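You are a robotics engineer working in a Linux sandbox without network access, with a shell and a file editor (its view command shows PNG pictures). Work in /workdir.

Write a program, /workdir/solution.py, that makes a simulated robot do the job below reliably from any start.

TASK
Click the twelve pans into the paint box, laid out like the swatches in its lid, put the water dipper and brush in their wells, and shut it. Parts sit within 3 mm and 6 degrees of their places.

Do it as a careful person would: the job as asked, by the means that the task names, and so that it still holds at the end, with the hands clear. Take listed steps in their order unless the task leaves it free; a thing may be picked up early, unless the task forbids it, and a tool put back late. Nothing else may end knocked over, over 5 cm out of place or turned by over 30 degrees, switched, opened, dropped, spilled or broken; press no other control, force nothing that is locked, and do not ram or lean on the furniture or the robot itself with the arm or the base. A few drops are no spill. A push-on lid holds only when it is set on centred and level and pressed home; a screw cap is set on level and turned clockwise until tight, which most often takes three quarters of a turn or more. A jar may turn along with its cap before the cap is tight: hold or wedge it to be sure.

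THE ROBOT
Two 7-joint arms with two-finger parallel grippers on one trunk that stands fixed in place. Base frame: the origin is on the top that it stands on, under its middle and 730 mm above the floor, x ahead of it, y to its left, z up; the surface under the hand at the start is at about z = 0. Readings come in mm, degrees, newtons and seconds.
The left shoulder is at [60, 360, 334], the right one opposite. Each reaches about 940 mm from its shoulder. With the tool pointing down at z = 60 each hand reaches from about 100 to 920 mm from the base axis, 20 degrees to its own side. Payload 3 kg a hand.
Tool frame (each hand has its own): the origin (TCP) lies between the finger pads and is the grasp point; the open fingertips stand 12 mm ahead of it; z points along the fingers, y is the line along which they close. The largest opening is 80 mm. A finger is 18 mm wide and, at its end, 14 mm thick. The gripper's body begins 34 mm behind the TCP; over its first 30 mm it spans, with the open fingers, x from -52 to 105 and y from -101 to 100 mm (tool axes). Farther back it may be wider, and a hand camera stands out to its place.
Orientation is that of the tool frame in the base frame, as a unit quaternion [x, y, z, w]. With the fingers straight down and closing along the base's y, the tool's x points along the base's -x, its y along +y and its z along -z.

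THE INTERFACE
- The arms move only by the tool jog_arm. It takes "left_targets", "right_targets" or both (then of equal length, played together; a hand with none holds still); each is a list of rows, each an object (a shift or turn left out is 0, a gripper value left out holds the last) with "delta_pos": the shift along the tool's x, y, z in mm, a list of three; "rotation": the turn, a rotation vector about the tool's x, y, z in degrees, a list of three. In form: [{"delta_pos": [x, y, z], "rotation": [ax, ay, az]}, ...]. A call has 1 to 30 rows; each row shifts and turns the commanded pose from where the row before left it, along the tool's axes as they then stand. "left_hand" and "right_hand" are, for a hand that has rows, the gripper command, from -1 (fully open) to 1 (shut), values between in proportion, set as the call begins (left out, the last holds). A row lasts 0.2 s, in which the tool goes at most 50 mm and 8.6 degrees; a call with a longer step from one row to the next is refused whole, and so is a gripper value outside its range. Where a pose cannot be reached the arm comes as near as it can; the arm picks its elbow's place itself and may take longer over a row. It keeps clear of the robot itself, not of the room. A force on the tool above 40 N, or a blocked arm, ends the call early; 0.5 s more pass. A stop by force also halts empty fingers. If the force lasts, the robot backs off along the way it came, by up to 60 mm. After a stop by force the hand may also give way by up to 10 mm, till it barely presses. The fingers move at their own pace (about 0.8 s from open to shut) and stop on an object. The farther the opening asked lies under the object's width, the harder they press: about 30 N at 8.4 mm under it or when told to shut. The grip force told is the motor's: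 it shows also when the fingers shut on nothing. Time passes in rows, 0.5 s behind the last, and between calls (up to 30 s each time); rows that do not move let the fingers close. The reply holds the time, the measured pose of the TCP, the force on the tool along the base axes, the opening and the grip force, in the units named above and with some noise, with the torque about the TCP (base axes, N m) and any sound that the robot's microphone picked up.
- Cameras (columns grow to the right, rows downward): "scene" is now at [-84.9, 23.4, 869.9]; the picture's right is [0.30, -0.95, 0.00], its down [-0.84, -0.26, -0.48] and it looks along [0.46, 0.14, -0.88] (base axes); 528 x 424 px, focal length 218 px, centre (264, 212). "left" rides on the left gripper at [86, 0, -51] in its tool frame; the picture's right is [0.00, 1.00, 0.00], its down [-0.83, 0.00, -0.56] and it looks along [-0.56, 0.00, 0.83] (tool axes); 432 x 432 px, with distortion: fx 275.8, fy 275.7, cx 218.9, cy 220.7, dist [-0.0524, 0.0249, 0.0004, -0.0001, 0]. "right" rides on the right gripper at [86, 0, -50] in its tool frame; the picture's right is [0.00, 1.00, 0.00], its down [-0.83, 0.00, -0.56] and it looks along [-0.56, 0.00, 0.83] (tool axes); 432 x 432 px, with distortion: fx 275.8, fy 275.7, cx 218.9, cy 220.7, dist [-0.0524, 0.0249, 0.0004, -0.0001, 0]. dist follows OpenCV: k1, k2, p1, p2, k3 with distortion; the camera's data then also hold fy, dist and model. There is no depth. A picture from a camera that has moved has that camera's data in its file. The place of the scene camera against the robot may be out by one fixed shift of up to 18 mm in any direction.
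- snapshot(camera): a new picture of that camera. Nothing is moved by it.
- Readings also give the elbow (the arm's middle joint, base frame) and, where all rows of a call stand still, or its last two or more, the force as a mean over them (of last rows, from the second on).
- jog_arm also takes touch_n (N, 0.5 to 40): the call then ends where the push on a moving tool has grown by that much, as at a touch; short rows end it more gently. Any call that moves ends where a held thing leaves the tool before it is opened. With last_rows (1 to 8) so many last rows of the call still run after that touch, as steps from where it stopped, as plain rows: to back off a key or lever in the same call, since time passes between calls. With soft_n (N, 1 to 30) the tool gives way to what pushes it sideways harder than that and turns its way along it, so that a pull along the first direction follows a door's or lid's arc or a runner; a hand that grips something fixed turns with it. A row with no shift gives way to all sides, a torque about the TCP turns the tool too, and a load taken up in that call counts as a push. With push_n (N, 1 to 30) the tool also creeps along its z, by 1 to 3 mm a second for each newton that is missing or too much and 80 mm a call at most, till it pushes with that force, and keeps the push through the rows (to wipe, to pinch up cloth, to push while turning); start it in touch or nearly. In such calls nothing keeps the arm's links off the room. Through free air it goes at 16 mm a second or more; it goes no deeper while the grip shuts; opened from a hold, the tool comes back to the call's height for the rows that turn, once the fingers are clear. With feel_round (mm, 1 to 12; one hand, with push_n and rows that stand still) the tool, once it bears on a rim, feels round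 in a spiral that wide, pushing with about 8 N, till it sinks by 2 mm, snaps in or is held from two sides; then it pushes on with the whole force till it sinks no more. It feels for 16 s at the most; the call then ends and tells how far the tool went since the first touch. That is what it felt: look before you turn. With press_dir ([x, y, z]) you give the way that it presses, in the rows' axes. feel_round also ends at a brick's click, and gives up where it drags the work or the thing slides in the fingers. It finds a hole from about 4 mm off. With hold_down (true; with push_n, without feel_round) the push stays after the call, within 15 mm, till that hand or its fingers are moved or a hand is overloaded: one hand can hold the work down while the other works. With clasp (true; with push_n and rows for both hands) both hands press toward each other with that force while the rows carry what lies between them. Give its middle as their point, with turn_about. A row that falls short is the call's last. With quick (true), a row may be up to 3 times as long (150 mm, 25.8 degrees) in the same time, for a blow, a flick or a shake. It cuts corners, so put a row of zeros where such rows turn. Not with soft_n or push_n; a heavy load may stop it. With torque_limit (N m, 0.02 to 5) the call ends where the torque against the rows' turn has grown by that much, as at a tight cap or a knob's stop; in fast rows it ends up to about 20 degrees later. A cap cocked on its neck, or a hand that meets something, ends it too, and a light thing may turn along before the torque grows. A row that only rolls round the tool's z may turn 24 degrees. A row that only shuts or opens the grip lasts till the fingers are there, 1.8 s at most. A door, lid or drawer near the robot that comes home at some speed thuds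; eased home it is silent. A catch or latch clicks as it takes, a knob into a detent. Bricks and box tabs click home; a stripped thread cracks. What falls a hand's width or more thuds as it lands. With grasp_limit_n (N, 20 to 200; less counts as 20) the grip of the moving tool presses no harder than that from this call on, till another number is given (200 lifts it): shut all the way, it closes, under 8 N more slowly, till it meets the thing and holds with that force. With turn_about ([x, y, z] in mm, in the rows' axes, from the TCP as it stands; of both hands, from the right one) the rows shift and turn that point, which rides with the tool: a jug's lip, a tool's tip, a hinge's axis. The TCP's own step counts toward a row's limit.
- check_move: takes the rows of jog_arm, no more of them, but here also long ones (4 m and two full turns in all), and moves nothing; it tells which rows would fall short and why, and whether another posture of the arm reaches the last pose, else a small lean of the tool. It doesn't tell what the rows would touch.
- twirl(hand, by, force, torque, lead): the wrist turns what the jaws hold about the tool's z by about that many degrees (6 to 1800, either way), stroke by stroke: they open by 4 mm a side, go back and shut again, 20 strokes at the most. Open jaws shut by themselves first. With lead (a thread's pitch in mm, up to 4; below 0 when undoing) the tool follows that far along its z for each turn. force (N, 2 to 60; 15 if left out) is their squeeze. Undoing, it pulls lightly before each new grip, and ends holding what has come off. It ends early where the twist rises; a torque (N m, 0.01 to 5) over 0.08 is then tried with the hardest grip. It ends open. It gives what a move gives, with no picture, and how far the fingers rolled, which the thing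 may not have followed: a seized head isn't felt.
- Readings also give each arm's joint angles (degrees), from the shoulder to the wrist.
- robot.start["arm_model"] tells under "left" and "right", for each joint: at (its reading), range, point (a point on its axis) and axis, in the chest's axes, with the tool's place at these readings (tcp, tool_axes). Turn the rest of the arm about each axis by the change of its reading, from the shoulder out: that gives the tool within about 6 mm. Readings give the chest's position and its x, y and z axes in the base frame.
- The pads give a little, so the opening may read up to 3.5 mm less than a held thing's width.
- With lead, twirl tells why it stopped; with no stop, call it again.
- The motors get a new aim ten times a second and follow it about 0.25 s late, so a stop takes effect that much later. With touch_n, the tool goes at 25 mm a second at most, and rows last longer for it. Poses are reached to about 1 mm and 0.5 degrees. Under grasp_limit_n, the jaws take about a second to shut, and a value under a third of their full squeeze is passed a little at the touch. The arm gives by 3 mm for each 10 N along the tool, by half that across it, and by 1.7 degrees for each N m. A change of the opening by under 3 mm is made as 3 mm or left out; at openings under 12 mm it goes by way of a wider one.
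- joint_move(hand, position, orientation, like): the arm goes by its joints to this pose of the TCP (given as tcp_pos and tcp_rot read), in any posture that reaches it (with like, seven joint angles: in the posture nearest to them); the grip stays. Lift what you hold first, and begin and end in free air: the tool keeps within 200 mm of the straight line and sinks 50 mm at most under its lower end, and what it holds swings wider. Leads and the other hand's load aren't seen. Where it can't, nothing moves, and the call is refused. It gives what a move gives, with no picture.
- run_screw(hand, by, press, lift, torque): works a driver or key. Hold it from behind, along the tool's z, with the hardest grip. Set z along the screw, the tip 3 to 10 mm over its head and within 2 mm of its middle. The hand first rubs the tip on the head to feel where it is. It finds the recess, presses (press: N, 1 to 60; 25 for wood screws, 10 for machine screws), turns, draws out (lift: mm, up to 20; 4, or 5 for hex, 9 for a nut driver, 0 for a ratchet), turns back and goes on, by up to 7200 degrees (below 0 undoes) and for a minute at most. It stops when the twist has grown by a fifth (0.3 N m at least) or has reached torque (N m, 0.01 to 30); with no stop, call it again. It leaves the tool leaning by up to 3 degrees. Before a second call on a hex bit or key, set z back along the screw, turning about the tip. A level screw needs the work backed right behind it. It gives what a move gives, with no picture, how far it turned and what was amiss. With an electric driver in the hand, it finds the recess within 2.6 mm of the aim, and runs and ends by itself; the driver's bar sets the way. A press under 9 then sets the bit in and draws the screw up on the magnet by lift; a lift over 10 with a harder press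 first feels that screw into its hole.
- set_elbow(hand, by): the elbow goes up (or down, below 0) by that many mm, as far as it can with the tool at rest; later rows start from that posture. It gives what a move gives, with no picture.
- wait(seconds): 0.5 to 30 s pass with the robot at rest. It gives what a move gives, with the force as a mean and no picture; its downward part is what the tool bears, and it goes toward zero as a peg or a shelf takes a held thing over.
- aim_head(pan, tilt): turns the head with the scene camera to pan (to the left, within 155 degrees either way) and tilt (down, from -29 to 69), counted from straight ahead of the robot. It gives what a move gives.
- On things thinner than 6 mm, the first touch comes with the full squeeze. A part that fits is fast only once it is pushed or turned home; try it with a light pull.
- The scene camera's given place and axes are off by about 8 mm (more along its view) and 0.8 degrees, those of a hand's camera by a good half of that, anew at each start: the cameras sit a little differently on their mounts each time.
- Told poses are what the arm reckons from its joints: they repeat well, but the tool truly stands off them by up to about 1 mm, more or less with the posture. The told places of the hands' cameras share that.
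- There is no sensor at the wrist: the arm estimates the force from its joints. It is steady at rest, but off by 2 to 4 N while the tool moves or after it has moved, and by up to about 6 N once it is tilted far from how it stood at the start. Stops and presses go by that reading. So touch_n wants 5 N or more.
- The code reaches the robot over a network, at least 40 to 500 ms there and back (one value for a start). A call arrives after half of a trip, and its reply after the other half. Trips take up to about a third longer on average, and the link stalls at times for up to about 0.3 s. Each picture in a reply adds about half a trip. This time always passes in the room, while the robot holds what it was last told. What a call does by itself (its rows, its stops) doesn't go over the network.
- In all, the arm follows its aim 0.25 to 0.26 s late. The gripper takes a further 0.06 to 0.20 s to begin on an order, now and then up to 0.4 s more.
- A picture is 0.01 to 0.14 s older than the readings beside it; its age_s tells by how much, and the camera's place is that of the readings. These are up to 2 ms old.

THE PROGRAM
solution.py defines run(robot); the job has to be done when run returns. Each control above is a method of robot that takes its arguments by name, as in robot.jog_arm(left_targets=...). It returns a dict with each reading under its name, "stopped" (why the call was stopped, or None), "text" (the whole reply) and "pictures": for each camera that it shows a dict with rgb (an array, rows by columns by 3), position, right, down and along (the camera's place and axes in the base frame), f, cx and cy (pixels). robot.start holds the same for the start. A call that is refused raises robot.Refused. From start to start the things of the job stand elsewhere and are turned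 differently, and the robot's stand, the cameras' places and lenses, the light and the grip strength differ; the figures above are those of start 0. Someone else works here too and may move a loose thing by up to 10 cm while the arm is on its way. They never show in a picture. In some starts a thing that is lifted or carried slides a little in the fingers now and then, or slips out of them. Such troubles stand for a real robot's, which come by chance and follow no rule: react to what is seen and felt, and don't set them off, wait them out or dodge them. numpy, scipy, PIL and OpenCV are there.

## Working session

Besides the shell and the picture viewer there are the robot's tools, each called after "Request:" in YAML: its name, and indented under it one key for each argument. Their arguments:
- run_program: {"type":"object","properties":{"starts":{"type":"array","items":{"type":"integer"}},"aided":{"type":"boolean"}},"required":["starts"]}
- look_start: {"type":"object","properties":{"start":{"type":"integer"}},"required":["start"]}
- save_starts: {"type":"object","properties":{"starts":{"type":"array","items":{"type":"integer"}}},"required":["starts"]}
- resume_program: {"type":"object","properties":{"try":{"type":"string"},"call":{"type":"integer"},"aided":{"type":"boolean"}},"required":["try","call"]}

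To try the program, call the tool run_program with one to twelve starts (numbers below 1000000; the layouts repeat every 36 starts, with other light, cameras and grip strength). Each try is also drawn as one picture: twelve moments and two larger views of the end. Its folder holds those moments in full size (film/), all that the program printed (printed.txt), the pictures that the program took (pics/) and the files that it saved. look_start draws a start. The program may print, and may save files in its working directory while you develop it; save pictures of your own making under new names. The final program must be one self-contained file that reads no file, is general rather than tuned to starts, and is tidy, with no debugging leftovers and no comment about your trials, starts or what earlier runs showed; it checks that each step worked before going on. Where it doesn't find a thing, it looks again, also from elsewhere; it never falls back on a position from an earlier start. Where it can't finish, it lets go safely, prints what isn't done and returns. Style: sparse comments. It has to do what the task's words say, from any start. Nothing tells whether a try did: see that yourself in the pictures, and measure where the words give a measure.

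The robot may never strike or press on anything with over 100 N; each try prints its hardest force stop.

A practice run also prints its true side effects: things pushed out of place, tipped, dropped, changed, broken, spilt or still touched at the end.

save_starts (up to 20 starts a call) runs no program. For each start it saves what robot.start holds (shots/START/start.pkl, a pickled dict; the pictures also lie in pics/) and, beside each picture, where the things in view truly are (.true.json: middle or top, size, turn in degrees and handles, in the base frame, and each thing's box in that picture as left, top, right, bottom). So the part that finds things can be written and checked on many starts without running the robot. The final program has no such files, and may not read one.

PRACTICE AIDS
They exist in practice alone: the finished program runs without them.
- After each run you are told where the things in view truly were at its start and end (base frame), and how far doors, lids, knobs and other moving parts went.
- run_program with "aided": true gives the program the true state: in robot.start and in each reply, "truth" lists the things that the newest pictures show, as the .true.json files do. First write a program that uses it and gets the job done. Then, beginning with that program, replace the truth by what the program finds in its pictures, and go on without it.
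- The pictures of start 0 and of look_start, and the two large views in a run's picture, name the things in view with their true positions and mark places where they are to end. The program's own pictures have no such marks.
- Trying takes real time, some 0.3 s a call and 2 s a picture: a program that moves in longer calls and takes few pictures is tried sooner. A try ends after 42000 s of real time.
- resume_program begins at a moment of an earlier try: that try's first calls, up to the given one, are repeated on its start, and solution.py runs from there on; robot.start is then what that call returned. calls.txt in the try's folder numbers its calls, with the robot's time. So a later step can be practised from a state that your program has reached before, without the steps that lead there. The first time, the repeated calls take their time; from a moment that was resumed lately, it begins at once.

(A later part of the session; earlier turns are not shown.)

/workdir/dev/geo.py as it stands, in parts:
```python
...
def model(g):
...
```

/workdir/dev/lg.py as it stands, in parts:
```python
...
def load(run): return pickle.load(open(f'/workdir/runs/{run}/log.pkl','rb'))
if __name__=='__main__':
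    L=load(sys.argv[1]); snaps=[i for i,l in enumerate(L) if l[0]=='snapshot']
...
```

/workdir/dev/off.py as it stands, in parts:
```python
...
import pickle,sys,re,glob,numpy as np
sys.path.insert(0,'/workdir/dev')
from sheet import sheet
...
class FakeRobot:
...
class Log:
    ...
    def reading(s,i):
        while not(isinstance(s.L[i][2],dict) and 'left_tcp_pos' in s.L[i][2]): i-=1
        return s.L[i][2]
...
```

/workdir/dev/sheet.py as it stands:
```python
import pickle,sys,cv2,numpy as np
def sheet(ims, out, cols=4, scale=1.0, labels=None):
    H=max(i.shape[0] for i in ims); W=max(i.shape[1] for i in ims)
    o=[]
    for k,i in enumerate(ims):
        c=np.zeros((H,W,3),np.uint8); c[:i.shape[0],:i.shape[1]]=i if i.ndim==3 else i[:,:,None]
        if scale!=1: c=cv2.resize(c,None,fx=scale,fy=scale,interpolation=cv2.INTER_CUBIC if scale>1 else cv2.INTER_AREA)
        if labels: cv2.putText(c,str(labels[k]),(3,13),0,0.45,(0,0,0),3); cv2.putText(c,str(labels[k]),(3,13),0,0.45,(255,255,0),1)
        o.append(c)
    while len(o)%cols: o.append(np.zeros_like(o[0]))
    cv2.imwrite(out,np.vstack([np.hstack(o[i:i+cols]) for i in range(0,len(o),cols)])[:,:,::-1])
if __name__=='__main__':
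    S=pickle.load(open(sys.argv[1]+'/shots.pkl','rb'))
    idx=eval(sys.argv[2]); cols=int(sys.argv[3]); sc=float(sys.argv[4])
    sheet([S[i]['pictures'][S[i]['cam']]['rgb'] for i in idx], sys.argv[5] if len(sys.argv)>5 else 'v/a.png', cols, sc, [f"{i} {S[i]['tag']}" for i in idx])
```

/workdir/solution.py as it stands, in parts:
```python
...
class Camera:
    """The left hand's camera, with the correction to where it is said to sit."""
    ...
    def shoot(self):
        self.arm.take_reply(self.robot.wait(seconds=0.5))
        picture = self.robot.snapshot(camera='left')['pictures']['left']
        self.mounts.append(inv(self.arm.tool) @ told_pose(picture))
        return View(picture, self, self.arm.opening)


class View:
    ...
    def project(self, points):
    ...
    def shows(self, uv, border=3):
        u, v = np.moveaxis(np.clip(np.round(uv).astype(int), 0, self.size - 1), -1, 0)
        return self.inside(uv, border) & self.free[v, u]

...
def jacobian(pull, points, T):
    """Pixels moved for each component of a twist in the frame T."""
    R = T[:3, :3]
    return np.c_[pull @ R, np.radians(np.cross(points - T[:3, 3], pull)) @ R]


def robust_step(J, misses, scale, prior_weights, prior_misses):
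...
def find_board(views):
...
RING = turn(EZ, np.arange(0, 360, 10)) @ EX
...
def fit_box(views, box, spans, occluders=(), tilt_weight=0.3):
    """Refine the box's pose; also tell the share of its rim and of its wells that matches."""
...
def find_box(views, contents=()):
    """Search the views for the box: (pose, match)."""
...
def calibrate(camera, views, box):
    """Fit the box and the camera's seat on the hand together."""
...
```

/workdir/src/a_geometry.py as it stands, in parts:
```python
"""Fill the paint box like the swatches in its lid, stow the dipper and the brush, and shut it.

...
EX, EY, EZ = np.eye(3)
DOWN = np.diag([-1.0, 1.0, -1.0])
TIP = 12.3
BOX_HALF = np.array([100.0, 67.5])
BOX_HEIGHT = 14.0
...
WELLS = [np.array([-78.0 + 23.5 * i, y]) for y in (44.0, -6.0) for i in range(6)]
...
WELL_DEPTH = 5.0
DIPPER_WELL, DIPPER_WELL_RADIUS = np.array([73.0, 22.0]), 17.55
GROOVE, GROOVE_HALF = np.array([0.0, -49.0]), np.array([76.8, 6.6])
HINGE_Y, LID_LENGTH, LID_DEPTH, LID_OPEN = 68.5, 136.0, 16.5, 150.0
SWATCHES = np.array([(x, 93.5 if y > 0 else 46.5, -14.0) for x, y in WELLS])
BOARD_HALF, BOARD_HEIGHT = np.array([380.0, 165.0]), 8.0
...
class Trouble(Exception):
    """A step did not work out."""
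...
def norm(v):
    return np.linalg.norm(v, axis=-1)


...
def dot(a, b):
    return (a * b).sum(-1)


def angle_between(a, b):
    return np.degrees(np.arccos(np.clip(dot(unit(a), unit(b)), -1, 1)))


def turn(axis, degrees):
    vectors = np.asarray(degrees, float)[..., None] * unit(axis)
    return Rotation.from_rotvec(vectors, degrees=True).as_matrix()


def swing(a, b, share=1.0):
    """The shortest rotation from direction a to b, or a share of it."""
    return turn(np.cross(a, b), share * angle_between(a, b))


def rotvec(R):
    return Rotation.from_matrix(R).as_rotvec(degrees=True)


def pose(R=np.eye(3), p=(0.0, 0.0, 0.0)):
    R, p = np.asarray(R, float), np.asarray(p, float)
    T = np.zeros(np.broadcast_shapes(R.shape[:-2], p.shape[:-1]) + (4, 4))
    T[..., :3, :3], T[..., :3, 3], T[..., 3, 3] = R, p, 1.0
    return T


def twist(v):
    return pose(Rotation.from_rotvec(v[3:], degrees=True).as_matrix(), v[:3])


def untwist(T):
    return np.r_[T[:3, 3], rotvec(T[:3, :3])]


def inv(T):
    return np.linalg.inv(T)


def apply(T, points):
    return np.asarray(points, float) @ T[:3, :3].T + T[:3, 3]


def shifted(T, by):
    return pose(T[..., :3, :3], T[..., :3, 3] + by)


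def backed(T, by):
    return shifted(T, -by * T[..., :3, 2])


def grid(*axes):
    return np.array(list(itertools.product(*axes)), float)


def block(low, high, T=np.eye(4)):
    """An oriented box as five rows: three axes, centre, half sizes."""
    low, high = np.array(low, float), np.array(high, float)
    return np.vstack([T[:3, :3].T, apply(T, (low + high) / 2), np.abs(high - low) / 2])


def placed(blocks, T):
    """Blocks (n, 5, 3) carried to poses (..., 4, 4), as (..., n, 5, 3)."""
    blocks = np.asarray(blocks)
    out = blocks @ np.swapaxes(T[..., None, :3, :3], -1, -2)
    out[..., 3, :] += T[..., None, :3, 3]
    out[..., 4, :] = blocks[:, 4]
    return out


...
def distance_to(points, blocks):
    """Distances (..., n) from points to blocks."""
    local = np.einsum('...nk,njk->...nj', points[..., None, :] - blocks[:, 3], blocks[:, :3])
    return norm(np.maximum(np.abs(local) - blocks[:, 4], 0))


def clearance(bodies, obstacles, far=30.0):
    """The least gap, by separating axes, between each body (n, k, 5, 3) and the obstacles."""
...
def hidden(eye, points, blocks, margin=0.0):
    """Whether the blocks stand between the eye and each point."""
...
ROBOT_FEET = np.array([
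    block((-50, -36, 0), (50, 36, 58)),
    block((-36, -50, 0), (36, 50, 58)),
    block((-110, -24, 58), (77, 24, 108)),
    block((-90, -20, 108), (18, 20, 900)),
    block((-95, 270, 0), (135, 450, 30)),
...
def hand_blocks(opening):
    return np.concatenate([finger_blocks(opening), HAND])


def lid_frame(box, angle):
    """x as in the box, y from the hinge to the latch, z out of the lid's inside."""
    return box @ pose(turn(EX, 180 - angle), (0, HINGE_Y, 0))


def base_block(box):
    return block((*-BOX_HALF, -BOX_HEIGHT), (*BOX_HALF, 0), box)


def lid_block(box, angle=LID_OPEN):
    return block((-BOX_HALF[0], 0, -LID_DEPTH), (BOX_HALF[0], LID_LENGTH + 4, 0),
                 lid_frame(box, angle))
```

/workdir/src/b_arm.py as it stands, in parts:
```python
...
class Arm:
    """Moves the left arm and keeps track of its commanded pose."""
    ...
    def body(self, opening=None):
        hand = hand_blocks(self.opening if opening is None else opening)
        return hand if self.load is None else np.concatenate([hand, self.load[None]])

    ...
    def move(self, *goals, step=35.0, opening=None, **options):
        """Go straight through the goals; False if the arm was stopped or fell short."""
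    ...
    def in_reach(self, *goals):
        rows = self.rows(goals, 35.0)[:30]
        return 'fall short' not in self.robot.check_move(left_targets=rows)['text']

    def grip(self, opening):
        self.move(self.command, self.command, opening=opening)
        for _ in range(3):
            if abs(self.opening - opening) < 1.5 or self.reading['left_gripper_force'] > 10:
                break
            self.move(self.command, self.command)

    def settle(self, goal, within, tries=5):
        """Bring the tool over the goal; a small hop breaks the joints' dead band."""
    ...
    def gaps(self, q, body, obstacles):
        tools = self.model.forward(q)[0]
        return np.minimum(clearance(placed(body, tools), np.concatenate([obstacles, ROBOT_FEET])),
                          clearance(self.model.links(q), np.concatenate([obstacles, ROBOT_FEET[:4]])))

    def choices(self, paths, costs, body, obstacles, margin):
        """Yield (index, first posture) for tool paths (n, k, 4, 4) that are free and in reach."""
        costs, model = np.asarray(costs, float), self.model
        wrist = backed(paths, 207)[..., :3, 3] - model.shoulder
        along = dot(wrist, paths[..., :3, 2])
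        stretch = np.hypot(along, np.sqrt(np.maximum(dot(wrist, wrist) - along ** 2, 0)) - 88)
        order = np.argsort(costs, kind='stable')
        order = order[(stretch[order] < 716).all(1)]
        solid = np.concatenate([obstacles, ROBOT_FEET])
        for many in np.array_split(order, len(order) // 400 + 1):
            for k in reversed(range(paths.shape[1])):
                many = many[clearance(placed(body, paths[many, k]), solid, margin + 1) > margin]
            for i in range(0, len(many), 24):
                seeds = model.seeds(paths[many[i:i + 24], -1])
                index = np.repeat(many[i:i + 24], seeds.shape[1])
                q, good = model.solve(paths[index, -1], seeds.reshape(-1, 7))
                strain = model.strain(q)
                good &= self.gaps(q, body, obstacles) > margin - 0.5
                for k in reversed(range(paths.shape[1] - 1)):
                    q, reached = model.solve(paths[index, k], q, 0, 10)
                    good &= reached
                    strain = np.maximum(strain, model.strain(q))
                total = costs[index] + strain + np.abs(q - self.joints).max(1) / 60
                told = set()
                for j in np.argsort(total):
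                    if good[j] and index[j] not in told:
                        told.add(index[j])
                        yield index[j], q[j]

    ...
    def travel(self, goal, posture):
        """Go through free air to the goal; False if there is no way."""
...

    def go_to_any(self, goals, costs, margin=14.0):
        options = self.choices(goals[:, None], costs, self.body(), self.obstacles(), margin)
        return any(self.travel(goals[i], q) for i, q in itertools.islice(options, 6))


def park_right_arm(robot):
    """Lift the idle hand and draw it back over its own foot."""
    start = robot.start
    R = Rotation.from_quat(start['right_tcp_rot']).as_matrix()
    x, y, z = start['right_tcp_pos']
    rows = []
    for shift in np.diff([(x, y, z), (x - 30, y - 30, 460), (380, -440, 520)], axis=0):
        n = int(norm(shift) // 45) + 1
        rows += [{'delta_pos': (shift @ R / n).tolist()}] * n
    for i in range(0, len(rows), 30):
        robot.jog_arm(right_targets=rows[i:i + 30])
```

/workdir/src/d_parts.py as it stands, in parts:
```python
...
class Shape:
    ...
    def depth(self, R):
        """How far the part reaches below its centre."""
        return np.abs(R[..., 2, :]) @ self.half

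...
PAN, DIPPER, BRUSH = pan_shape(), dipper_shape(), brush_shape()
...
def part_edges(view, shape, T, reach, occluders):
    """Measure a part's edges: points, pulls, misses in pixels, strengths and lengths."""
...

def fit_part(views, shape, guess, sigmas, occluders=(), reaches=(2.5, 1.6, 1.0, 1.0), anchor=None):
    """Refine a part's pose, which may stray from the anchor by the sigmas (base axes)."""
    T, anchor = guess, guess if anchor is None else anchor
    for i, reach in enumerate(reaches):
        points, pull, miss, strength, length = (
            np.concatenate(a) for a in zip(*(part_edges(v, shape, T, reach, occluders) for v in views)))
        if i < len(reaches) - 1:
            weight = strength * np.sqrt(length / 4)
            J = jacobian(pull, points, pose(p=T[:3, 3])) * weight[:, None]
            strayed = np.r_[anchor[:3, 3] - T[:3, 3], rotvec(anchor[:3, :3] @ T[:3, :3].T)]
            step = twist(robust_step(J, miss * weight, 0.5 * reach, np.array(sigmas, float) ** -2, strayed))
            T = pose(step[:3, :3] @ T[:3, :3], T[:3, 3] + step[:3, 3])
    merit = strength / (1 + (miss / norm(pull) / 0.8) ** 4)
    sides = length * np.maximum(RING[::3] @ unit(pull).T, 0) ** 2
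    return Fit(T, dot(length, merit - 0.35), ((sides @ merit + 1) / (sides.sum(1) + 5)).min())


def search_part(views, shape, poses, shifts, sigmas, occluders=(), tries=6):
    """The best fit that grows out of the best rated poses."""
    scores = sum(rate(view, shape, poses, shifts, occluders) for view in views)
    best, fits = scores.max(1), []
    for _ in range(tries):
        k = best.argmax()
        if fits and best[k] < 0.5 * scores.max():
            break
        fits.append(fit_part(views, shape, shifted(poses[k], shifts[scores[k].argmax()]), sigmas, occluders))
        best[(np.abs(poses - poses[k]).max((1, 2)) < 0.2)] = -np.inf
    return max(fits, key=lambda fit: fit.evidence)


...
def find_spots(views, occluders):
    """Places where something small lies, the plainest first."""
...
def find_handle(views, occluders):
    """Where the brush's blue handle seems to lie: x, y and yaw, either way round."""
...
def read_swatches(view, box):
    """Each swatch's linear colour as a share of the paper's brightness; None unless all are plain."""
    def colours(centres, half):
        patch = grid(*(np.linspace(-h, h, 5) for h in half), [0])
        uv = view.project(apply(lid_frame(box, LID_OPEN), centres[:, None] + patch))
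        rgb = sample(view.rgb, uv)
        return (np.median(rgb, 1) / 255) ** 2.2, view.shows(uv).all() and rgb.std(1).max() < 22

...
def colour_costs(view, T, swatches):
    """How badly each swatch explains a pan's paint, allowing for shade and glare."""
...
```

```bash
cd /workdir && python3 - <<'E'
p='/workdir/src/d_parts.py'; s=open(p).read()
a=s.index("def fit_part("); b=s.index("    merit = strength")
s=s[:a]+'''def fit_part(views, shape, guess, sigmas, occluders=(), axes=np.eye(3), reaches=(2.5, 1.6, 1.0, 1.0)):
    """Refine a part's pose, which may stray from the guess by the sigmas along and about the axes."""
    frame = start = pose(axes, guess[:3, 3])
    for i, reach in enumerate(reaches):
        T = frame @ inv(start) @ guess
        points, pull, miss, strength, length = (
            np.concatenate(a) for a in zip(*(part_edges(v, shape, T, reach, occluders) for v in views)))
        if i < len(reaches) - 1:
            weight = strength * np.sqrt(length / 4)
            J = jacobian(pull, points, frame) * weight[:, None]
            frame = frame @ twist(robust_step(J, miss * weight, 0.5 * reach, np.array(sigmas, float) ** -2,
                                              untwist(inv(frame) @ start)))
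'''+s[b:]
s=s.replace("def search_part(views, shape, poses, shifts, sigmas, occluders=(), tries=6):","def search_part(views, shape, poses, shifts, sigmas, occluders=(), axes=np.eye(3)):").replace("    for _ in range(tries):\n        k = best","    for _ in range(6):\n        k = best")
s=s.replace("        fits.append(fit_part(views, shape, shifted(poses[k], shifts[scores[k].argmax()]), sigmas, occluders))","        guess = shifted(poses[k], shifts[scores[k].argmax()])\n        fits.append(fit_part(views, shape, guess, sigmas, occluders, axes))")
open(p,'w').write(s)

p='/workdir/src/a_geometry.py'; s=open(p).read()
s=s.replace("    out[..., 4, :] = blocks[:, 4]\n","    out[..., 4, :] = blocks[..., 4, :]\n")
open(p,'w').write(s)

p='/workdir/src/b_arm.py'; s=open(p).read()
s=s.replace("        solid = np.concatenate([obstacles, ROBOT_FEET])\n","        solid = np.concatenate([obstacles, ROBOT_FEET])\n        body = np.broadcast_to(body, (len(paths),) + body.shape[-3:])\n")
s=s.replace("placed(body, paths[many, k])","placed(body[many], paths[many, k])").replace("self.gaps(q, body, obstacles) > margin - 0.5","self.gaps(q, body[index], obstacles) > margin - 0.5")
a=s.index("    def go_to_any("); b=s.index("def park_right_arm")
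s=s[:a]+'''    def begin_any(self, paths, costs, body, obstacles, margin, prepare=None):
        """Go to the first pose of the cheapest path that can be followed, and tell its index."""
        for index, posture in itertools.islice(self.choices(paths, costs, body, obstacles, margin), 12):
            if prepare:
                prepare(index)
            first, *rest = paths[index]
            if self.travel(first, posture) and (not rest or self.in_reach(*rest)):
                return index
        return None

    def touch(self, way, depth, step=1.0):
        """Feel along a direction; True if something was met."""
        return not self.move(shifted(self.command, way * depth), step=step, touch_n=6)

    def press(self, way, sound, limit):
        """From a touch, press in steps till the sound comes, and give way to sideways force."""
        resting, start = self.force, self.command
        for _ in range(14):
            force = self.force - resting
            push = -dot(force, way)
            note('  press', force, self.force, self.tool[:3, 3], self.sounds)  #D
            if sound in self.sounds or push > limit - 2 or norm(self.force) > 36:
                break
            deeper = np.clip((limit - push) / 6, 1.0, 3.0)
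            if not self.move(shifted(self.command, way * deeper + 0.15 * (force + push * way)), step=1.5):
                break
        self.move(start, step=5)


'''+s[b:]
open(p,'w').write(s)
E
cat > src/e_scene.py <<'E'
# The scene

Seat = collections.namedtuple('Seat', 'shape pose')
SEATS = [Seat(shape, pose(p=(*xy, shape.half[2] - WELL_DEPTH)))
         for shape, xy in [(PAN, well) for well in WELLS] + [(DIPPER, DIPPER_WELL), (BRUSH, GROOVE)]]
SURVEYS = (((200, 230), (400, 270), (600, 270), (800, 250), (800, 10), (600, 10), (400, 10), (190, 20)),
           ((130, 110), (250, 340), (500, 340), (730, 330), (880, 160), (700, 110), (720, -70), (490, -50),
            (320, 140), (260, -70)))
MATCH = 0.36


class Part:
    def __init__(self, shape):
        self.shape, self.pose = shape, None
        self.views, self.colours, self.failures = [], [], 0


class Scene:
    """What is known of the box and the loose parts, and the looking that keeps it true."""

    def __init__(self, robot):
        self.arm = Arm(robot, self.obstacles)
        self.camera = Camera(robot, self.arm)
        self.board = self.box = self.swatches = None
        self.lid_angle = LID_OPEN
        self.parts, self.filled = [], set()
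        self.surveys = itertools.cycle(SURVEYS)

    def furniture(self):
        table = block((-300, -600, -50), (1300, 700, 0))
        if self.board is None:
            return [table, block((0, -150, 0), (1000, 450, 100)), block((200, -400, 0), (850, -200, 280))]
        leaflet = self.board @ pose(turn(EX, -60), (0, -BOARD_HALF[1] - 10, -BOARD_HEIGHT))
        return [table, block((*-BOARD_HALF, -BOARD_HEIGHT), (*BOARD_HALF, 0), self.board),
                block((-270, -305, -20), (270, 0, 0), leaflet)]

    def contents(self, box):
        return [SEATS[k].shape.block(box @ SEATS[k].pose) for k in self.filled]

    def box_blocks(self):
        if self.box is None:
            return []
        return [base_block(self.box), lid_block(self.box, self.lid_angle)] + self.contents(self.box)

    def loose_blocks(self, but=None, grow=0.0):
        return [part.shape.block(part.pose, grow) for part in self.parts if part is not but]

    def obstacles(self, but=None):
        return np.array(self.furniture() + self.box_blocks() + self.loose_blocks(but, 1.0))

    def occluders(self, but=None):
        return np.array(list(ROBOT_FEET) + self.box_blocks() + self.loose_blocks(but))

    def floors(self, point):
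        """The heights that a part near this point may rest on."""
        off_board = (np.abs(apply(inv(self.board), point)[:2]) - BOARD_HALF).max()
        in_box = apply(inv(self.box), point) * (1, 1, 0)
        off_box, deck = (np.abs(in_box[:2]) - BOX_HALF).max(), apply(self.box, in_box)[2]
        ground = [z for z, there in ((0.0, off_board > -12), (BOARD_HEIGHT, off_board < 8)) if there]
        return ground * int(off_box > -10) + [deck - 4, deck, deck + 8] * int(off_box < 5)

    def missing(self):
        """The shapes of which fewer are known than there are seats for."""
        return [shape for shape in (PAN, DIPPER, BRUSH)
                if sum(part.shape is shape for part in self.parts) < len(self.free_seats(shape))]

    def free_seats(self, shape):
        return [k for k, seat in enumerate(SEATS) if seat.shape is shape and k not in self.filled]

    def look(self, target, distance, toward=EZ, roll=None):
        """A list of one picture of the target, taken from about that way; empty if out of reach."""
        leans = [(0, 0)] + list(itertools.product((15, 30, 45), range(0, 360, 45)))
        framings = ((1.0, 0), (1.35, 0), (1.0, 20))
        lean, heading, spin, farther, aside = np.array(
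            [(*a, r, *b) for a, r, b in itertools.product(leans, range(0, 360, 30), framings)], float).T
        R = swing(EZ, toward) @ turn(EZ, heading) @ turn(EY, lean) @ turn(EZ, spin - heading)
        eyes = target + R[:, :, 2] * distance * farther[:, None]
        goals = pose(R @ DOWN @ turn(EX, -aside), eyes) @ inv(self.camera.mount)
        costs = lean / 3 + (farther - 1) * 20 + aside / 8
        if roll is not None:
            costs += np.abs((spin - roll + 180) % 360 - 180) / 5
        if self.arm.begin_any(goals[:, None], costs, self.arm.body(), self.obstacles(), 16.0) is None:
            note('no look', target)  #D
            return []
        return [self.camera.shoot()]

    def look_round(self, target, distance):
        ways = turn(EZ, [0, 120, 240]) @ turn(EY, 30) @ EZ
        return [view for way in ways for view in self.look(target, distance, way)]

    def survey(self):
        return [view for xy in next(self.surveys) for view in self.look(np.r_[xy, 0.0], 290)]

    def explore(self):
        views = []
        for _ in range(3):
            views += self.survey()
            box, match = find_box(views)
            note('box', untwist(box), match)  #D
            if match > 0.6:
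                break
        else:
            raise Trouble('the open paint box was not found')
        self.box, self.board = box, find_board(views)
        close = []
        for roll in (0, 120, 240):
            close += self.look(box[:3, 3], 190, EZ, roll)
        for heading in (0, 120, 240):
            close += self.look(box[:3, 3], 180, turn(EZ, heading) @ turn(EY, 35) @ EZ, heading - 90)
        self.box = calibrate(self.camera, close, box)
        for view in views:
            view.place(self.camera)
        self.board = find_board(views)
        note('box', untwist(self.box), 'corr', untwist(self.camera.correction), np.array([fit_box([v], self.box, ())[1] for v in close]), 'board', untwist(self.board))  #D
        self.read_lid()
        self.review(views + close)

    def read_lid(self):
        lid = lid_frame(self.box, LID_OPEN)
        for distance, lean in ((230, 0.5), (280, 0.0), (200, 1.0), (320, 0.5)):
            for view in self.look(apply(lid, SWATCHES.mean(0)), distance, swing(EZ, lid[:3, 2], lean) @ EZ):
                self.swatches = read_swatches(view, self.box)
                if self.swatches is not None:
                    return
        raise Trouble('the swatches in the lid could not be read')

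    def track_box(self, view, others=()):
        """Follow a small shift of the box; False if it is not there."""
        occluders = self.contents(self.box) + list(others)
        for spans in ((4, 2.5, 2), (30, 16, 8, 4, 2.5, 2)):
            box, match = fit_box([view], self.box, spans, occluders, 3.0)
            note('  track box', untwist(inv(self.box) @ box), match)  #D
            if match > 0.62:
                self.box = box
                return True
        return False

    def regain_box(self):
        """Look for the box from above, after it has been moved."""
        for attempt in range(3):
            views = self.survey() if attempt else self.look(self.box[:3, 3], 330)
            box, match = find_box(views, self.contents(np.eye(4))) if views else (None, 0)
            note('regain box', match)  #D
            if match > 0.55:
                self.box = box
                return
        raise Trouble('the paint box was not found again')

    def showing(self, views, point, part=None):
        """The nearest views in which a point is plain to see."""
        around, occluders = point + 9 * RING[::9], self.occluders(part)
        seen = [view for view in views if view.shows(view.project(around), 8).all()
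                and angle_between(view.eye - point, EZ) < 62 and not hidden(view.eye, point + 6 * EZ, occluders, 1.0)]
        return sorted(seen, key=lambda view: norm(view.eye - point))[:3]

    def search(self, views, part, point):
        """The best resting pose for a part near a point."""
        shape, occluders = part.shape, self.occluders(part)
        R, span = shape.attitudes, np.arange(-7.5, 8, 1.5)
        poses = np.concatenate([pose(R, np.r_[point[:2], z] + shape.depth(R)[:, None] * EZ)
                                for z in self.floors(point)])
        sigmas = (9, 9, 1.0, 1, 1, 20) if shape is BRUSH else (9, 9, 1.0, 12, 12, 20)
        fit = search_part(views, shape, poses, grid(span, span, [0]), sigmas, occluders)
        upward = max(np.r_[fit.pose[:3, :3].T, -fit.pose[:3, :3].T], key=lambda axis: axis[2])
        if shape is BRUSH or angle_between(upward, EZ) > 10:
            return fit
        flat = pose(swing(upward, EZ) @ fit.pose[:3, :3], fit.pose[:3, 3])
        return fit_part(views, shape, flat, (3, 3, 0.7, 0.1, 0.1, 5), occluders)

    def borne_out(self, part, T, view):
        fit = fit_part([view], part.shape, T, (0.3, 0.3, 0.3, 1, 1, 1), self.occluders(part), reaches=(1.5, 1, 1))
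        return fit.match > MATCH - 0.06

    def place(self, part, views, point):
        """Fit a part to new views, and to its earlier ones if it has lain still; False if it is not there."""
        fit = self.search(views + part.views, part, point)
        if part.views and not all(self.borne_out(part, fit.pose, view) for view in (views[0], part.views[0])):
            part.views, part.colours = [], []
            fit = self.search(views, part, point)
        if fit.match > 0.28 or part.pose is not None: note('  place', part.shape.name, fit.pose[:3, 3], 'tilt %.0f ev %.0f m %.2f' % (angle_between(fit.pose[:3, 2], EZ), *fit[1:]), len(views), len(part.views))  #D
        if fit.match < MATCH or fit.evidence < 25:
            return False
        part.pose, part.views = fit.pose, (views + part.views)[:3]
        for view in views:
            self.read_colour(part, view)
        return True

    def read_colour(self, part, view):
        if part.shape is PAN and angle_between(view.eye - part.pose[:3, 3], part.pose[:3, 2]) < 68:
            part.colours.append(colour_costs(view, part.pose, self.swatches))

    def discover(self, views, point, shapes):
        seen = self.showing(views, point)
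        if not seen or (self.parts and distance_to(point, np.array(self.loose_blocks())).min() < 5):
            return
        for part in map(Part, shapes):
            if self.free_seats(part.shape) and self.place(part, seen, point):
                others = np.array(self.loose_blocks() + self.contents(self.box) + list(ROBOT_FEET))
                if clearance(part.shape.block(part.pose)[None, None], others)[0] > -3.5:
                    return self.parts.append(part)

    def review(self, views):
        """Bring the list of loose parts up to date with these pictures."""
        for part in list(self.parts):
            seen = self.showing(views, part.pose[:3, 3], part)
            if seen and not self.place(part, seen, part.pose[:3, 3]):
                self.parts.remove(part)
        if not views:
            return
        fixed = list(ROBOT_FEET) + self.box_blocks()[:2]
        if BRUSH in self.missing():
            x, y, yaw = find_handle(views, fixed)
            for ahead in (23, -23):
                self.discover(views, (x, y, 13) + turn(EZ, yaw) @ EX * ahead, [BRUSH])
        for _, xy in find_spots(views, fixed):
            self.discover(views, np.r_[xy, 13.0], [PAN, DIPPER])

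    def search_box(self, near):
        """Look for a part that has come to lie on the box."""
        views = self.look_round(self.box[:3, 3], 200)
        points = apply(self.box, grid(np.arange(-105, 106, 15), np.arange(-75, 76, 15), [9]))
        for point in sorted(points, key=lambda p: norm(p - near)):
            self.discover(views, point, self.missing())

    def seats_for_pans(self):
        """Match the loose pans to the free wells by colour: {pan: (seat, doubt)}."""
        pans, seats = [part for part in self.parts if part.shape is PAN], self.free_seats(PAN)
        costs = np.array([np.mean(pan.colours or [np.full(len(WELLS), 3.0)], axis=0) for pan in pans])
        if not pans or not seats:
            return {}
        return {pans[i]: (seats[j], costs[i, seats[j]] - costs[i].min() if pans[i].colours else np.inf)
                for i, j in zip(*linear_sum_assignment(costs[:, seats]))}


E
cat > src/f_job.py <<'E'
# Grasps

HOVER = 40.0
GRIP_HEIGHT = {PAN: 12.0, DIPPER: 11.0, BRUSH: 9.7}
SET_DOWN_LEANS = np.arange(-21.0, 46.0, 6.0)
NUDGES = ((0, 0), (0, 0), (0.7, 0), (-0.7, 0), (0, 0.7), (0, -0.7), (1.4, 0), (-1.4, 0))


def seating_grasps(shape):
    """Tool poses in the part's frame from which it can go straight into its seat, with their costs."""
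    spin, along = grid(np.arange(0, 360, 15 if shape is DIPPER else 180),
                       (-14, 2, -30) if shape is BRUSH else (0,)).T
    grasps = pose(turn(EZ, spin) @ DOWN, along[:, None] * EX + GRIP_HEIGHT[shape] * EZ)
    return grasps, np.abs(along - along[0]) / 8


def fetching_grasps(shape, T):
    """Grasps that only serve to bring a part into the open and set it upright, with their costs."""
    if shape is PAN:
        frames = [(np.eye(3), 0, 0), (turn(EZ, 90), 0, 1.5), (turn(EX, 90), 0, 3)]
    elif shape is DIPPER:
        frames = [(turn(EZ, spin), 0, 0) for spin in range(0, 180, 15)]
    else:
        frames = [(np.eye(3), along, abs(along + 14) / 10) for along in (-14, 10, -35, -52)]
    skews = (0,) if shape is DIPPER else (0, -12, 12, -24, 24, -40, 40)
    flip, pitch, roll, skew, back = grid((0, 180), np.arange(0, 360, 7.5), (0, -12, 12), skews, (6, 9, 12)).T
    grasps, costs = [], []
    for frame, along, cost in frames:
        R = turn(T[2, :3], skew) @ frame @ turn(EZ, flip) @ turn(EY, pitch) @ turn(EX, roll)
        lean = angle_between(R[:, :, 2], -T[2, :3])
        ups = turn(EY, -SET_DOWN_LEANS) @ -EZ
        tilt_left = angle_between(R[:, None, 2], ups).min(1)
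        total = (cost + lean / 15 + np.abs(roll) / 4 + np.abs(skew) / 5 + (back - 6) / 3
                 + tilt_left / 6 + 8 * (tilt_left > 40))
        grasps.append(backed(pose(R, along * EX), back[:, None])[lean < 62])
        costs.append(total[lean < 62])
    return np.concatenate(grasps), np.concatenate(costs)


def width_across(shape, grasps):
    across = np.abs(grasps[..., :3, 1])
    if shape is DIPPER:
        return 2 * (shape.half[0] * norm(across[..., :2]) + shape.half[2] * across[..., 2])
    if shape is BRUSH:
        return (12.5 + 18 * across[..., 0]) / norm(across[..., 1:])
    return 2 * across @ shape.half


def grasp_options(part):
    """Grasps in the part's frame, finger openings, costs, and whether each serves for seating."""
    seating, cheap = seating_grasps(part.shape)
    fetching, dear = fetching_grasps(part.shape, part.pose)
    grasps, costs = np.concatenate([seating, fetching]), np.r_[cheap, dear + 30]
    direct = np.arange(len(grasps)) < len(seating)
    if part.failures > 1:
        costs = costs + np.random.default_rng(part.failures).uniform(0, 12, len(costs)) + 30 * direct
    width = width_across(part.shape, grasps)
    openings = np.ceil(np.r_[width + 14, width + 6])
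    return np.r_[grasps, grasps], openings, np.r_[costs, costs + 6], np.r_[direct, direct]


def lid_sweep(box, along, flip, tilt):
    """Tool poses that take the lid's edge between the open fingers and lead it down."""
    poses = []
    for angle in np.linspace(LID_OPEN + 4, 12, 15):
        lowering = np.clip((110 - angle) / 50, 0, 1)
        corner = apply(lid_frame(box, angle), (along, LID_LENGTH, -LID_DEPTH * (1 - lowering)))
        R = box[:3, :3] @ turn(EX, np.interp(angle, (12, LID_OPEN), (tilt, -tilt))) @ DOWN
        pad = (0, LID_CAGE / 2 * (1 - 2 * lowering), -2)
        poses.append(pose(R @ turn(EZ, flip), corner - R @ pad))
    return np.array([backed(poses[0], 45)] + poses + [backed(poses[-1], 45)])


# The job

class Job:
    def __init__(self, robot):
        self.scene = Scene(robot)
        self.arm, self.camera = self.scene.arm, self.scene.camera
        self.carried = self.held = self.last_place = None
        self.shut = False

    def hold(self, shape, held):
        self.carried, self.held = shape, held
        self.arm.load = shape.block(held)

    def let_go(self, wider):
        self.arm.load = self.carried = None
        self.arm.grip(min(self.arm.opening + wider, 80))

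    def pick(self, part):
        """Take a part up; True if the grasp serves for seating it."""
        arm, scene, shape = self.arm, self.scene, part.shape
        grasps, openings, costs, direct = grasp_options(part)
        sizes, size_of = np.unique(openings, return_inverse=True)
        bodies = np.array([hand_blocks(size) for size in sizes])[size_of]
        goals = part.pose @ grasps
        k = arm.begin_any(np.stack([backed(goals, HOVER), goals], 1), costs, bodies, scene.obstacles(part), 1.0)
        if k is None:
            raise Trouble(f'no way to take hold of a {shape.name}')
        note('grasp', 'direct' if direct[k] else 'FETCH', untwist(grasps[k]), 'cost', costs[k], 'lean', angle_between(goals[k][:3, 2], -EZ), arm.joints)  #D
        arm.grip(openings[k])
        view = self.camera.shoot()
        fit = fit_part([view, part.views[0]], shape, part.pose, (1, 1, 0.5, 0.3, 0.3, 2), scene.occluders(part))
        note('  hover', untwist(inv(part.pose) @ fit.pose), fit.match, fit.pose[:3, 3])  #D
        if not scene.borne_out(part, fit.pose, view):
            raise Trouble(f'the {shape.name} does not lie as it did')
        goal = fit.pose @ grasps[k]
        arm.move(backed(goal, 24))
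        goal = shifted(goal, np.clip(arm.command[:3, 3] - arm.tool[:3, 3], -1, 1) * 0.5)
        if not any(arm.move(goal, step=5, touch_n=8) or norm(arm.tool[:3, 3] - goal[:3, 3]) < 2 for _ in range(2)):
            arm.move(backed(arm.command, HOVER))
            raise Trouble(f'the fingers met something on their way to a {shape.name}')
        arm.grip(0)
        width = width_across(shape, grasps[k])
        note('  gripped', arm.opening, width, arm.tool[:3, 3] - goal[:3, 3])  #D
        if arm.opening < 7:
            arm.grip(openings[k])
            arm.move(backed(arm.command, HOVER))
            raise Trouble(f'the fingers missed a {shape.name}')
        held = inv(arm.tool) @ fit.pose
        if shape is DIPPER:
            held = pose(swing(-EZ, held[:3, 2]) @ DOWN, held[:3, 3])
        if shape is BRUSH and not direct[k]:
            held = pose(swing(held[:3, 0], held[:3, 0] * (1, 0, 1))) @ held
        scene.parts.remove(part)
        self.hold(shape, pose(held[:3, :3], held[:3, 3] * (1, 0, 1)))
        arm.move(shifted(backed(arm.command, 4), 4 * EZ), backed(arm.command, HOVER), step=12)
        return direct[k] and abs(arm.opening + 0.8 - width) < 2.5

    def set_down(self):
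        """Put the held part, as upright as the grasp allows, on a free place within easy reach."""
        arm, scene, shape = self.arm, self.scene, self.carried
        spots = apply(scene.board, grid(np.arange(-330, 331, 30), np.arange(-105, 136, 30), [0]))
        room = np.minimum(distance_to(spots, np.array(scene.loose_blocks() + list(ROBOT_FEET))).min(1),
                          distance_to(spots + 40 * EZ, np.array(scene.box_blocks())).min(1) - 35)
        stretch = norm(spots[:, :2] - arm.model.shoulder[:2])
        awkward = (np.maximum(norm(shape.half) + 50 - room, 0) / 2 + np.maximum(np.abs(stretch - 520) - 170, 0) / 5
                   + norm(spots - arm.tool[:3, 3]) / 100)
        spot, yaw, lean = grid(np.argsort(awkward)[:12], np.arange(0, 360, 30), SET_DOWN_LEANS).T
        spot = spot.astype(int)
        R = turn(EZ, yaw) @ DOWN @ turn(EY, lean) @ self.held[:3, :3]
        rests = pose(R, spots[spot] + shape.depth(R)[:, None] * EZ)
        goals = rests @ inv(self.held)
        costs = awkward[spot] + angle_between(R[:, :, 2], EZ) / 3
        paths = np.stack([shifted(goals, HOVER * EZ), shifted(goals, 3 * EZ)], 1)
        k = arm.begin_any(paths, costs, arm.body(min(arm.opening + 14, 80)), scene.obstacles(), 2.0)
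        if k is None:
            raise Trouble(f'no place to set a {shape.name} down')
        note('set down', rests[k][:3, 3], 'lean', lean[k], 'tilt', angle_between(R[k, :, 2], EZ))  #D
        self.last_place = rests[k][:3, 3]
        arm.move(shifted(goals[k], 12 * EZ), step=15)
        arm.touch(-EZ, 13, step=2)
        self.let_go(14)
        arm.move(shifted(backed(arm.command, HOVER), 5 * EZ), step=15)

    def measure_held(self, view):
        """Find the part between the fingers, where it may have slid."""
        shape, tool = self.carried, view.tool
        axes, guess = tool[:3, :3], tool @ self.held
        still = fit_part([view], shape, guess, (0.4, 0.6, 0.15, 0.3, 0.8, 1), axes=axes, reaches=(1.6, 1, 1))
        turned = tool @ pose(turn(EY, np.arange(-45, 46, 5.0))) @ self.held
        shifts = grid(np.arange(-9, 9.1, 1.5), [0], np.arange(-4.5, 9.1, 1.5)) @ axes.T
        slid = search_part([view], shape, turned, shifts, (4, 0.6, 4, 1, 10, 2), axes=axes)
        note('  held', untwist(pose(DOWN) @ self.held), 'still', untwist(inv(guess) @ still.pose), np.array(still[1:]), 'slid', untwist(inv(guess) @ slid.pose), np.array(slid[1:]))  #D
        fit = slid if slid.evidence > still.evidence + 8 else still
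        if fit.evidence < 15:
            raise Trouble(f'the {shape.name} cannot be made out between the fingers')
        self.hold(shape, inv(tool) @ fit.pose)

    def carry_over(self, seat):
        """Bring the held part over its seat; tell the seat's pose in the box as it will be entered."""
        arm, scene = self.arm, self.scene
        homes = seat.pose @ pose(turn(EZ, [0] if seat.shape is BRUSH else [0, 180]))
        goals = scene.box @ homes @ inv(self.held)
        paths = np.stack([shifted(goals, 20 * scene.box[:3, 2]), goals], 1)
        costs = np.abs((inv(scene.box) @ goals @ self.camera.mount)[:, 0, 3]) / 60
        k = arm.begin_any(paths, costs, arm.body(), np.array(scene.furniture()), 1.0)
        if k is None:
            raise Trouble(f'no way to carry a {seat.shape.name} to its well')
        return homes[k]

    def insert(self, seat):
        """Lower the held part into its seat, looking and feeling for the way in."""
        arm, scene, shape = self.arm, self.scene, seat.shape
        home = self.carry_over(seat)
        arm.sounds = ''
        for nudge in NUDGES:
            view = self.camera.shoot()
            if not scene.track_box(view, [shape.block(view.tool @ self.held, 1.0)]):
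                scene.regain_box()
                home = self.carry_over(seat)
                continue
            self.measure_held(view)
            up = scene.box[:3, 2]
            goal = scene.box @ shifted(home, (*nudge, 0)) @ inv(self.held)
            tips = apply(inv(scene.box) @ goal, [(-9, 0, TIP), (9, 0, TIP)])[:, 2].min()
            if angle_between(goal[:3, 2], -up) > 12 or tips < -2.8:
                raise Trouble(f'the {shape.name} has slid too far in the fingers')
            above = shifted(goal, up * (WELL_DEPTH + 2))
            height = max(dot(arm.command[:3, 3] - above[:3, 3], up), 3)
            arm.move(shifted(above, up * height), above, step=6)
            arm.settle(above, 0.25)
            note('  above', (arm.tool[:3, 3] - above[:3, 3]) @ scene.box[:3, :3], rotvec(above[:3, :3].T @ arm.tool[:3, :3]))  #D
            for _ in range(2):
                arm.touch(-up, dot(arm.tool[:3, 3] - goal[:3, 3], up) + 1.0)
                left = dot(arm.tool[:3, 3] - goal[:3, 3], up)
                note('  touch', (arm.tool[:3, 3] - goal[:3, 3]) @ scene.box[:3, :3], arm.force)  #D
                if left < WELL_DEPTH - 1.7:
                    return
            note('  BLOCKED', nudge)  #D
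            if abs(left - WELL_DEPTH) < 1.5:
                self.hold(shape, shifted(self.held, (left - WELL_DEPTH) * EZ))
            arm.move(shifted(arm.command, 6 * up), step=6)
        raise Trouble(f'a {shape.name} would not go into its well')

    def press_on(self, point, sound, limit):
        """Press on a point of the box with shut fingertips; tell how high above it they were stopped."""
        arm, box = self.arm, self.scene.box
        up = box[:3, 2]
        goal = pose(swing(arm.command[:3, 2], -up) @ arm.command[:3, :3], apply(box, point) + TIP * up)
        arm.move(shifted(goal, 10 * up), step=15)
        arm.grip(0)
        arm.move(shifted(goal, 5 * up))
        for _ in range(2):
            arm.touch(-up, dot(arm.tool[:3, 3] - goal[:3, 3], up) + 4, step=1.5)
            height = dot(arm.tool[:3, 3] - goal[:3, 3], up)
            if height < 2.5:
                break
        note('  top', height, arm.sounds)  #D
        if height < 4:
            arm.press(-up, sound, limit)
        arm.move(shifted(goal, 30 * up), step=15)
        return height

    def is_seated(self, k, views):
        scene, (shape, home) = self.scene, SEATS[k]
        others = [SEATS[j].shape.block(scene.box @ SEATS[j].pose) for j in scene.filled - {k}]
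        deck = block((*-BOX_HALF, -BOX_HEIGHT), (*BOX_HALF, -1), scene.box)
        fit = fit_part(views, shape, scene.box @ home, (1, 0.5, 1, 2, 2, 2), others + [deck], scene.box[:3, :3])
        off = untwist(inv(scene.box @ home) @ fit.pose)
        note('  seated', k, off, np.array(fit[1:]))  #D
        return fit.evidence > 15 * len(views) and norm(off[:3]) < 2.6 and norm(off[3:]) < 6

    def stow(self, part):
        """One attempt at bringing a part nearer to its seat."""
        arm, scene, shape = self.arm, self.scene, part.shape
        self.last_place = part.pose[:3, 3]
        facing = part.pose[:3, 2] * (1, 1, 0) * 0.7 + EZ
        if part.failures:
            facing = facing + 0.4 * turn(EZ, 130 * part.failures) @ EX
        scene.review(scene.look(self.last_place, 180 if shape is BRUSH else 145, facing))
        if part not in scene.parts:
            return
        k, doubt = scene.seats_for_pans().get(part, (None, np.inf)) if shape is PAN else (scene.free_seats(shape)[0], 0)
        note('STOW', shape.name, k, doubt, part.pose[:3, 3], len(part.colours), 't', arm.reading['t'])  #D
        if part.colours and doubt > 0.5 * (1 + part.failures * (PAN not in scene.missing())):
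            raise Trouble('the colour of a pan is in doubt')
        if not self.pick(part) or np.isinf(doubt):
            return self.set_down()
        self.insert(SEATS[k])
        self.let_go(5)
        self.last_place = apply(scene.box, SEATS[k].pose[:3, 3])
        arm.move(shifted(arm.command, scene.box[:3, 2] * (16 if shape is PAN else 45)), step=10)
        if shape is PAN:
            self.press_on(SEATS[k].pose[:3, 3] + shape.half[2] * EZ, 'snap', 34)
        arm.grip(80)
        view = self.camera.shoot()
        scene.track_box(view, [shape.block(scene.box @ SEATS[k].pose)])
        if 'snap' in arm.sounds or self.is_seated(k, [view]):
            scene.filled.add(k)
        self.is_seated(k, [view])  #D

    def recover(self):
        """Free the hand after a step that failed."""
        arm = self.arm
        if arm.load is not None:
            try:
                arm.move(shifted(arm.command, 20 * EZ), step=10)
                self.set_down()
            except Dropped:
                pass
        if arm.load is None:
            if self.carried:
                self.last_place, self.carried = np.r_[arm.tool[:2, 3], 13.0], None
            arm.move(shifted(arm.command, 15 * EZ))
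            arm.grip(80)

    def find_missing(self):
        """Look where a part was last, then on the box, then everywhere."""
        scene, near = self.scene, self.last_place
        by_box = near is not None and distance_to(near, np.array(scene.box_blocks())).min() < 40
        if near is not None:
            scene.review(scene.look(near, 240))
        if scene.missing() and by_box:
            scene.search_box(near)
        for _ in range(2):
            if scene.missing():
                scene.review(scene.survey())
        if scene.missing() and not by_box:
            scene.search_box(scene.box[:3, 3] if near is None else near)

    def next_part(self):
        scene = self.scene
        wanted = list(scene.seats_for_pans()) + [
            part for part in scene.parts if part.shape is not PAN and scene.free_seats(part.shape)]
        origin = scene.box[:3, 3] if self.last_place is None else self.last_place
        return min((part for part in wanted if part.failures < 6), default=None, key=lambda part: (
            (PAN, DIPPER, BRUSH).index(part.shape), part.failures, norm(part.pose[:3, 3] - origin)))

    def fill(self):
        scene, fruitless = self.scene, 0
        for _ in range(70):
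            if scene.missing() and fruitless < 2:
                self.find_missing()
                fruitless += bool(scene.missing())
            part = self.next_part()
            if part is None:
                return
            try:
                self.stow(part)
            except Trouble as trouble:
                print(f'Trying again: {trouble}.')
                part.failures += 1
                self.recover()

    def inspect(self):
        """Look the filled box over, and strike off what does not sit in its seat."""
        scene = self.scene
        doubtful = set(scene.filled)
        for lean in (0, 20, -20):
            for view in scene.look(scene.box[:3, 3], 200, scene.box[:3, :3] @ turn(EX, lean) @ EZ):
                if not scene.track_box(view):
                    scene.regain_box()
                doubtful = {k for k in doubtful if not self.is_seated(k, [view])}
            if not doubtful:
                break
        scene.filled -= doubtful
        return not doubtful

    def shut_lid(self):
        arm, scene = self.arm, self.scene
        ways = grid((-45, 45), (0, 180), (30, 20, 10))
        for _ in range(3):
            paths = np.array([lid_sweep(scene.box, *way) for way in ways])
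            arm.grip(LID_CAGE)
            around = np.array(scene.furniture() + [base_block(scene.box)])
            k = arm.begin_any(paths, -ways[:, 2] / 3, arm.body(), around, 2.0)
            if k is None:
                raise Trouble('the lid is out of reach')
            note('lid', ways[k], arm.joints)  #D
            arm.sounds = ''
            arm.move(*paths[k, 1:], step=11)
            scene.lid_angle = 0.0
            height = self.press_on(np.array([0, 14 - BOX_HALF[1], LID_DEPTH]), 'click', 32)
            self.shut = abs(height) < 4 and 'click' in arm.sounds
            if self.shut:
                return
            scene.lid_angle = LID_OPEN
        raise Trouble('the lid did not click shut')

    def work(self):
        self.scene.explore()
        for _ in range(3):
            self.fill()
            if self.inspect():
                break
        if len(self.scene.filled) == len(SEATS):
            self.shut_lid()

    def withdraw(self):
        arm = self.arm
        if arm.load is not None:
            arm.load = None
            arm.touch(-EZ, arm.tool[2, 3], step=4)
            self.let_go(10)
        arm.move(shifted(backed(arm.command, 40), EZ * max(120 - arm.command[2, 3], 0)))

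    def undone(self):
        counts = ((shape.name, len(self.scene.free_seats(shape))) for shape in (PAN, DIPPER, BRUSH))
        return [f'{n} {name} not in place' for name, n in counts if n] + ['lid not shut'] * (not self.shut)


def run(robot):
    job = Job(robot)
    for step in (lambda: park_right_arm(robot), job.work, job.withdraw):
        try:
            step()
        except (Trouble, robot.Refused) as trouble:
            print(f'Stopped: {trouble}.')
    print('Not done: ' + ', '.join(job.undone()) + '.' if job.undone() else 'The paint box is filled and shut.')
E
sed -i 's/^HINGE_Y, LID_LENGTH, LID_DEPTH, LID_OPEN = .*/&\nLID_CAGE = 46.0/' src/a_geometry.py
cat > dev/hook.py <<'E'


import pickle as _pk, time as _tm, traceback as _tb
np.set_printoptions(suppress=True,precision=2,linewidth=250)
_NOTES=open('notes.txt','w')
def note(*a):
    _NOTES.write('[%d] '%(len(REC.log)-1)+' '.join('%.2f'%x if isinstance(x,(float,np.floating)) else str(x) for x in a)+'\n'); _NOTES.flush()
_print=print
def print(*a):
    note('PRINT',*a); _print(*a)
class _Rec:
    def __init__(s, r):
        s._r=r; s.start=r.start; s.Refused=r.Refused; s.log=[('start',{},r.start)]
    def __getattr__(s, name):
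        f=getattr(s._r,name)
        def call(**kw):
            try: out=f(**kw)
            except s.Refused as e:
                s.log.append((name,kw,str(e))); note('   REFUSED',name,str(e)[:200]); raise
            s.log.append((name,kw,out))
            ex=[x[:200] for x in out['text'].split('\n') if not x.startswith(('left_','right_','t:','chest','head','taken','left joints','right joints','every row')) and 'changed by as much' not in x]
            if ex: note('   call',name,ex)
            return out
        return call
_run=run
def run(robot):
    r=_Rec(robot); t=_tm.process_time(); w=_tm.time(); globals()['REC']=r
    try: _run(r)
    except Exception:
        print(_tb.format_exc()[-900:])
    finally:
        _pk.dump(r.log,open('log.pkl','wb'))
        print('cpu %.0f s, wall %.0f s, %d calls, %d pictures'%(_tm.process_time()-t,_tm.time()-w,len(r.log),sum(l[0]=='snapshot' for l in r.log)))
E
cat > dev/build.sh <<'E'
#!/bin/bash
cd /workdir
python3 - "$1" <<'P'
import sys,glob,re
s='\n\n\n'.join(open(f).read().strip('\n') for f in sorted(glob.glob('src/*.py')))+'\n'
if sys.argv[1]=='final': s=''.join(l for l in s.splitlines(True) if not l.rstrip().endswith('#D'))
else: s+=open('dev/hook.py').read()
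open('solution.py','w').write(s); compile(s,'solution.py','exec'); print(len(s.splitlines()),'lines')
P
E
chmod +x dev/build.sh; echo "def note(*a): print(*['%.2f'%x if isinstance(x,(float,np.floating)) else x for x in a])" >> dev/off.py
cat > dev/plan_all.py <<'E'
import sys,time,json; sys.path.insert(0,'/workdir/dev')
from off import *
def truth_scene(s):
    st=pickle.load(open(f'/workdir/shots/{s}/start.pkl','rb')); tr={}
    for f in glob.glob(f'/workdir/shots/{s}/**/*.true.json',recursive=True):
        j=json.load(open(f))
        for t in (j if isinstance(j,list) else j.get('things',j.get('truth'))): tr[t['name']]=t
    sc=Scene(FakeRobot(st)); b=tr['paint box']
    sc.board=pose(p=(*tr['green project board']['centre'][:2],8))
    sc.box=pose(turn(EX,-b['tilt'])@turn(EZ,b['yaw']),np.array(b['centre'])+7*EZ)
    for n,t in tr.items():
        sh=PAN if 'pan' in n else DIPPER if 'dipper' in n else BRUSH if 'brush' in n else None
        if sh:
            p=Part(sh); R=turn(EZ,t['yaw']); p.name=n; p.tilt=t['tilt']
            if t['tilt']>80: R=R@turn(EY,90)
            elif t['tilt']>3: R=turn(EX,-t['tilt'])@R
            p.pose=pose(R,(*t['centre'][:2],t['foot_top_z'][0]+sh.depth(R))); sc.parts.append(p)
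    return sc
if __name__=='__main__':
  for s in range(36):
    sc=truth_scene(s); arm=sc.arm; out=[]; t0=time.time(); n=len(sc.parts)
    for p in sorted(sc.parts,key=lambda p:((PAN,DIPPER,BRUSH).index(p.shape),norm(p.pose[:3,3]-sc.box[:3,3]))):
        G,O,C,D=grasp_options(p); sizes,so=np.unique(O,return_inverse=True); B=np.array([hand_blocks(x) for x in sizes])[so]; goals=p.pose@G
        r=next(arm.choices(np.stack([backed(goals,HOVER),goals],1),C,B,sc.obstacles(p),1.0),None)
        if r is None: out.append('NONE %s %s t%d'%(p.name[:6],p.pose[:2,3],p.tilt))
        elif not D[r[0]]: out.append('%s %s t%d c%.0f l%.0f'%(p.name[:6],p.pose[:2,3],p.tilt,C[r[0]]-30,angle_between(goals[r[0]][:3,2],-EZ)))
        sc.parts.remove(p)
    ways=grid((-45,45),(0,180),(30,20,10)); paths=np.array([lid_sweep(sc.box,*w) for w in ways])
    L=[ways[i].astype(int).tolist() for i,q in arm.choices(paths,-ways[:,2]/3,hand_blocks(46),np.array(sc.furniture()+[base_block(sc.box)]),2.0)]
    print(s,n,'%.1fs'%(time.time()-t0),'lid',len(L),L[:1],'|'.join(out))
E
python3 dev/plan_all.py
```

```text
0 14 1.7s lid 0 [] yellow [290. 146.] t0 c2 l7|NONE red pa [222. 334.] t0|teal p [113.  97.] t0 c3 l15|purple [ 85. 193.] t90 c9 l37Traceback (most recent call last):
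  File "/workdir/dev/plan_all.py", line 21, in <module>
    sc=truth_scene(s); arm=sc.arm; out=[]; t0=time.time(); n=len(sc.parts)
  File "/workdir/dev/plan_all.py", line 9, in truth_scene
    sc.board=pose(p=(*tr['green project board']['centre'][:2],8))
                      ~~^^^^^^^^^^^^^^^^^^^^^^^
KeyError: 'green project board'
```

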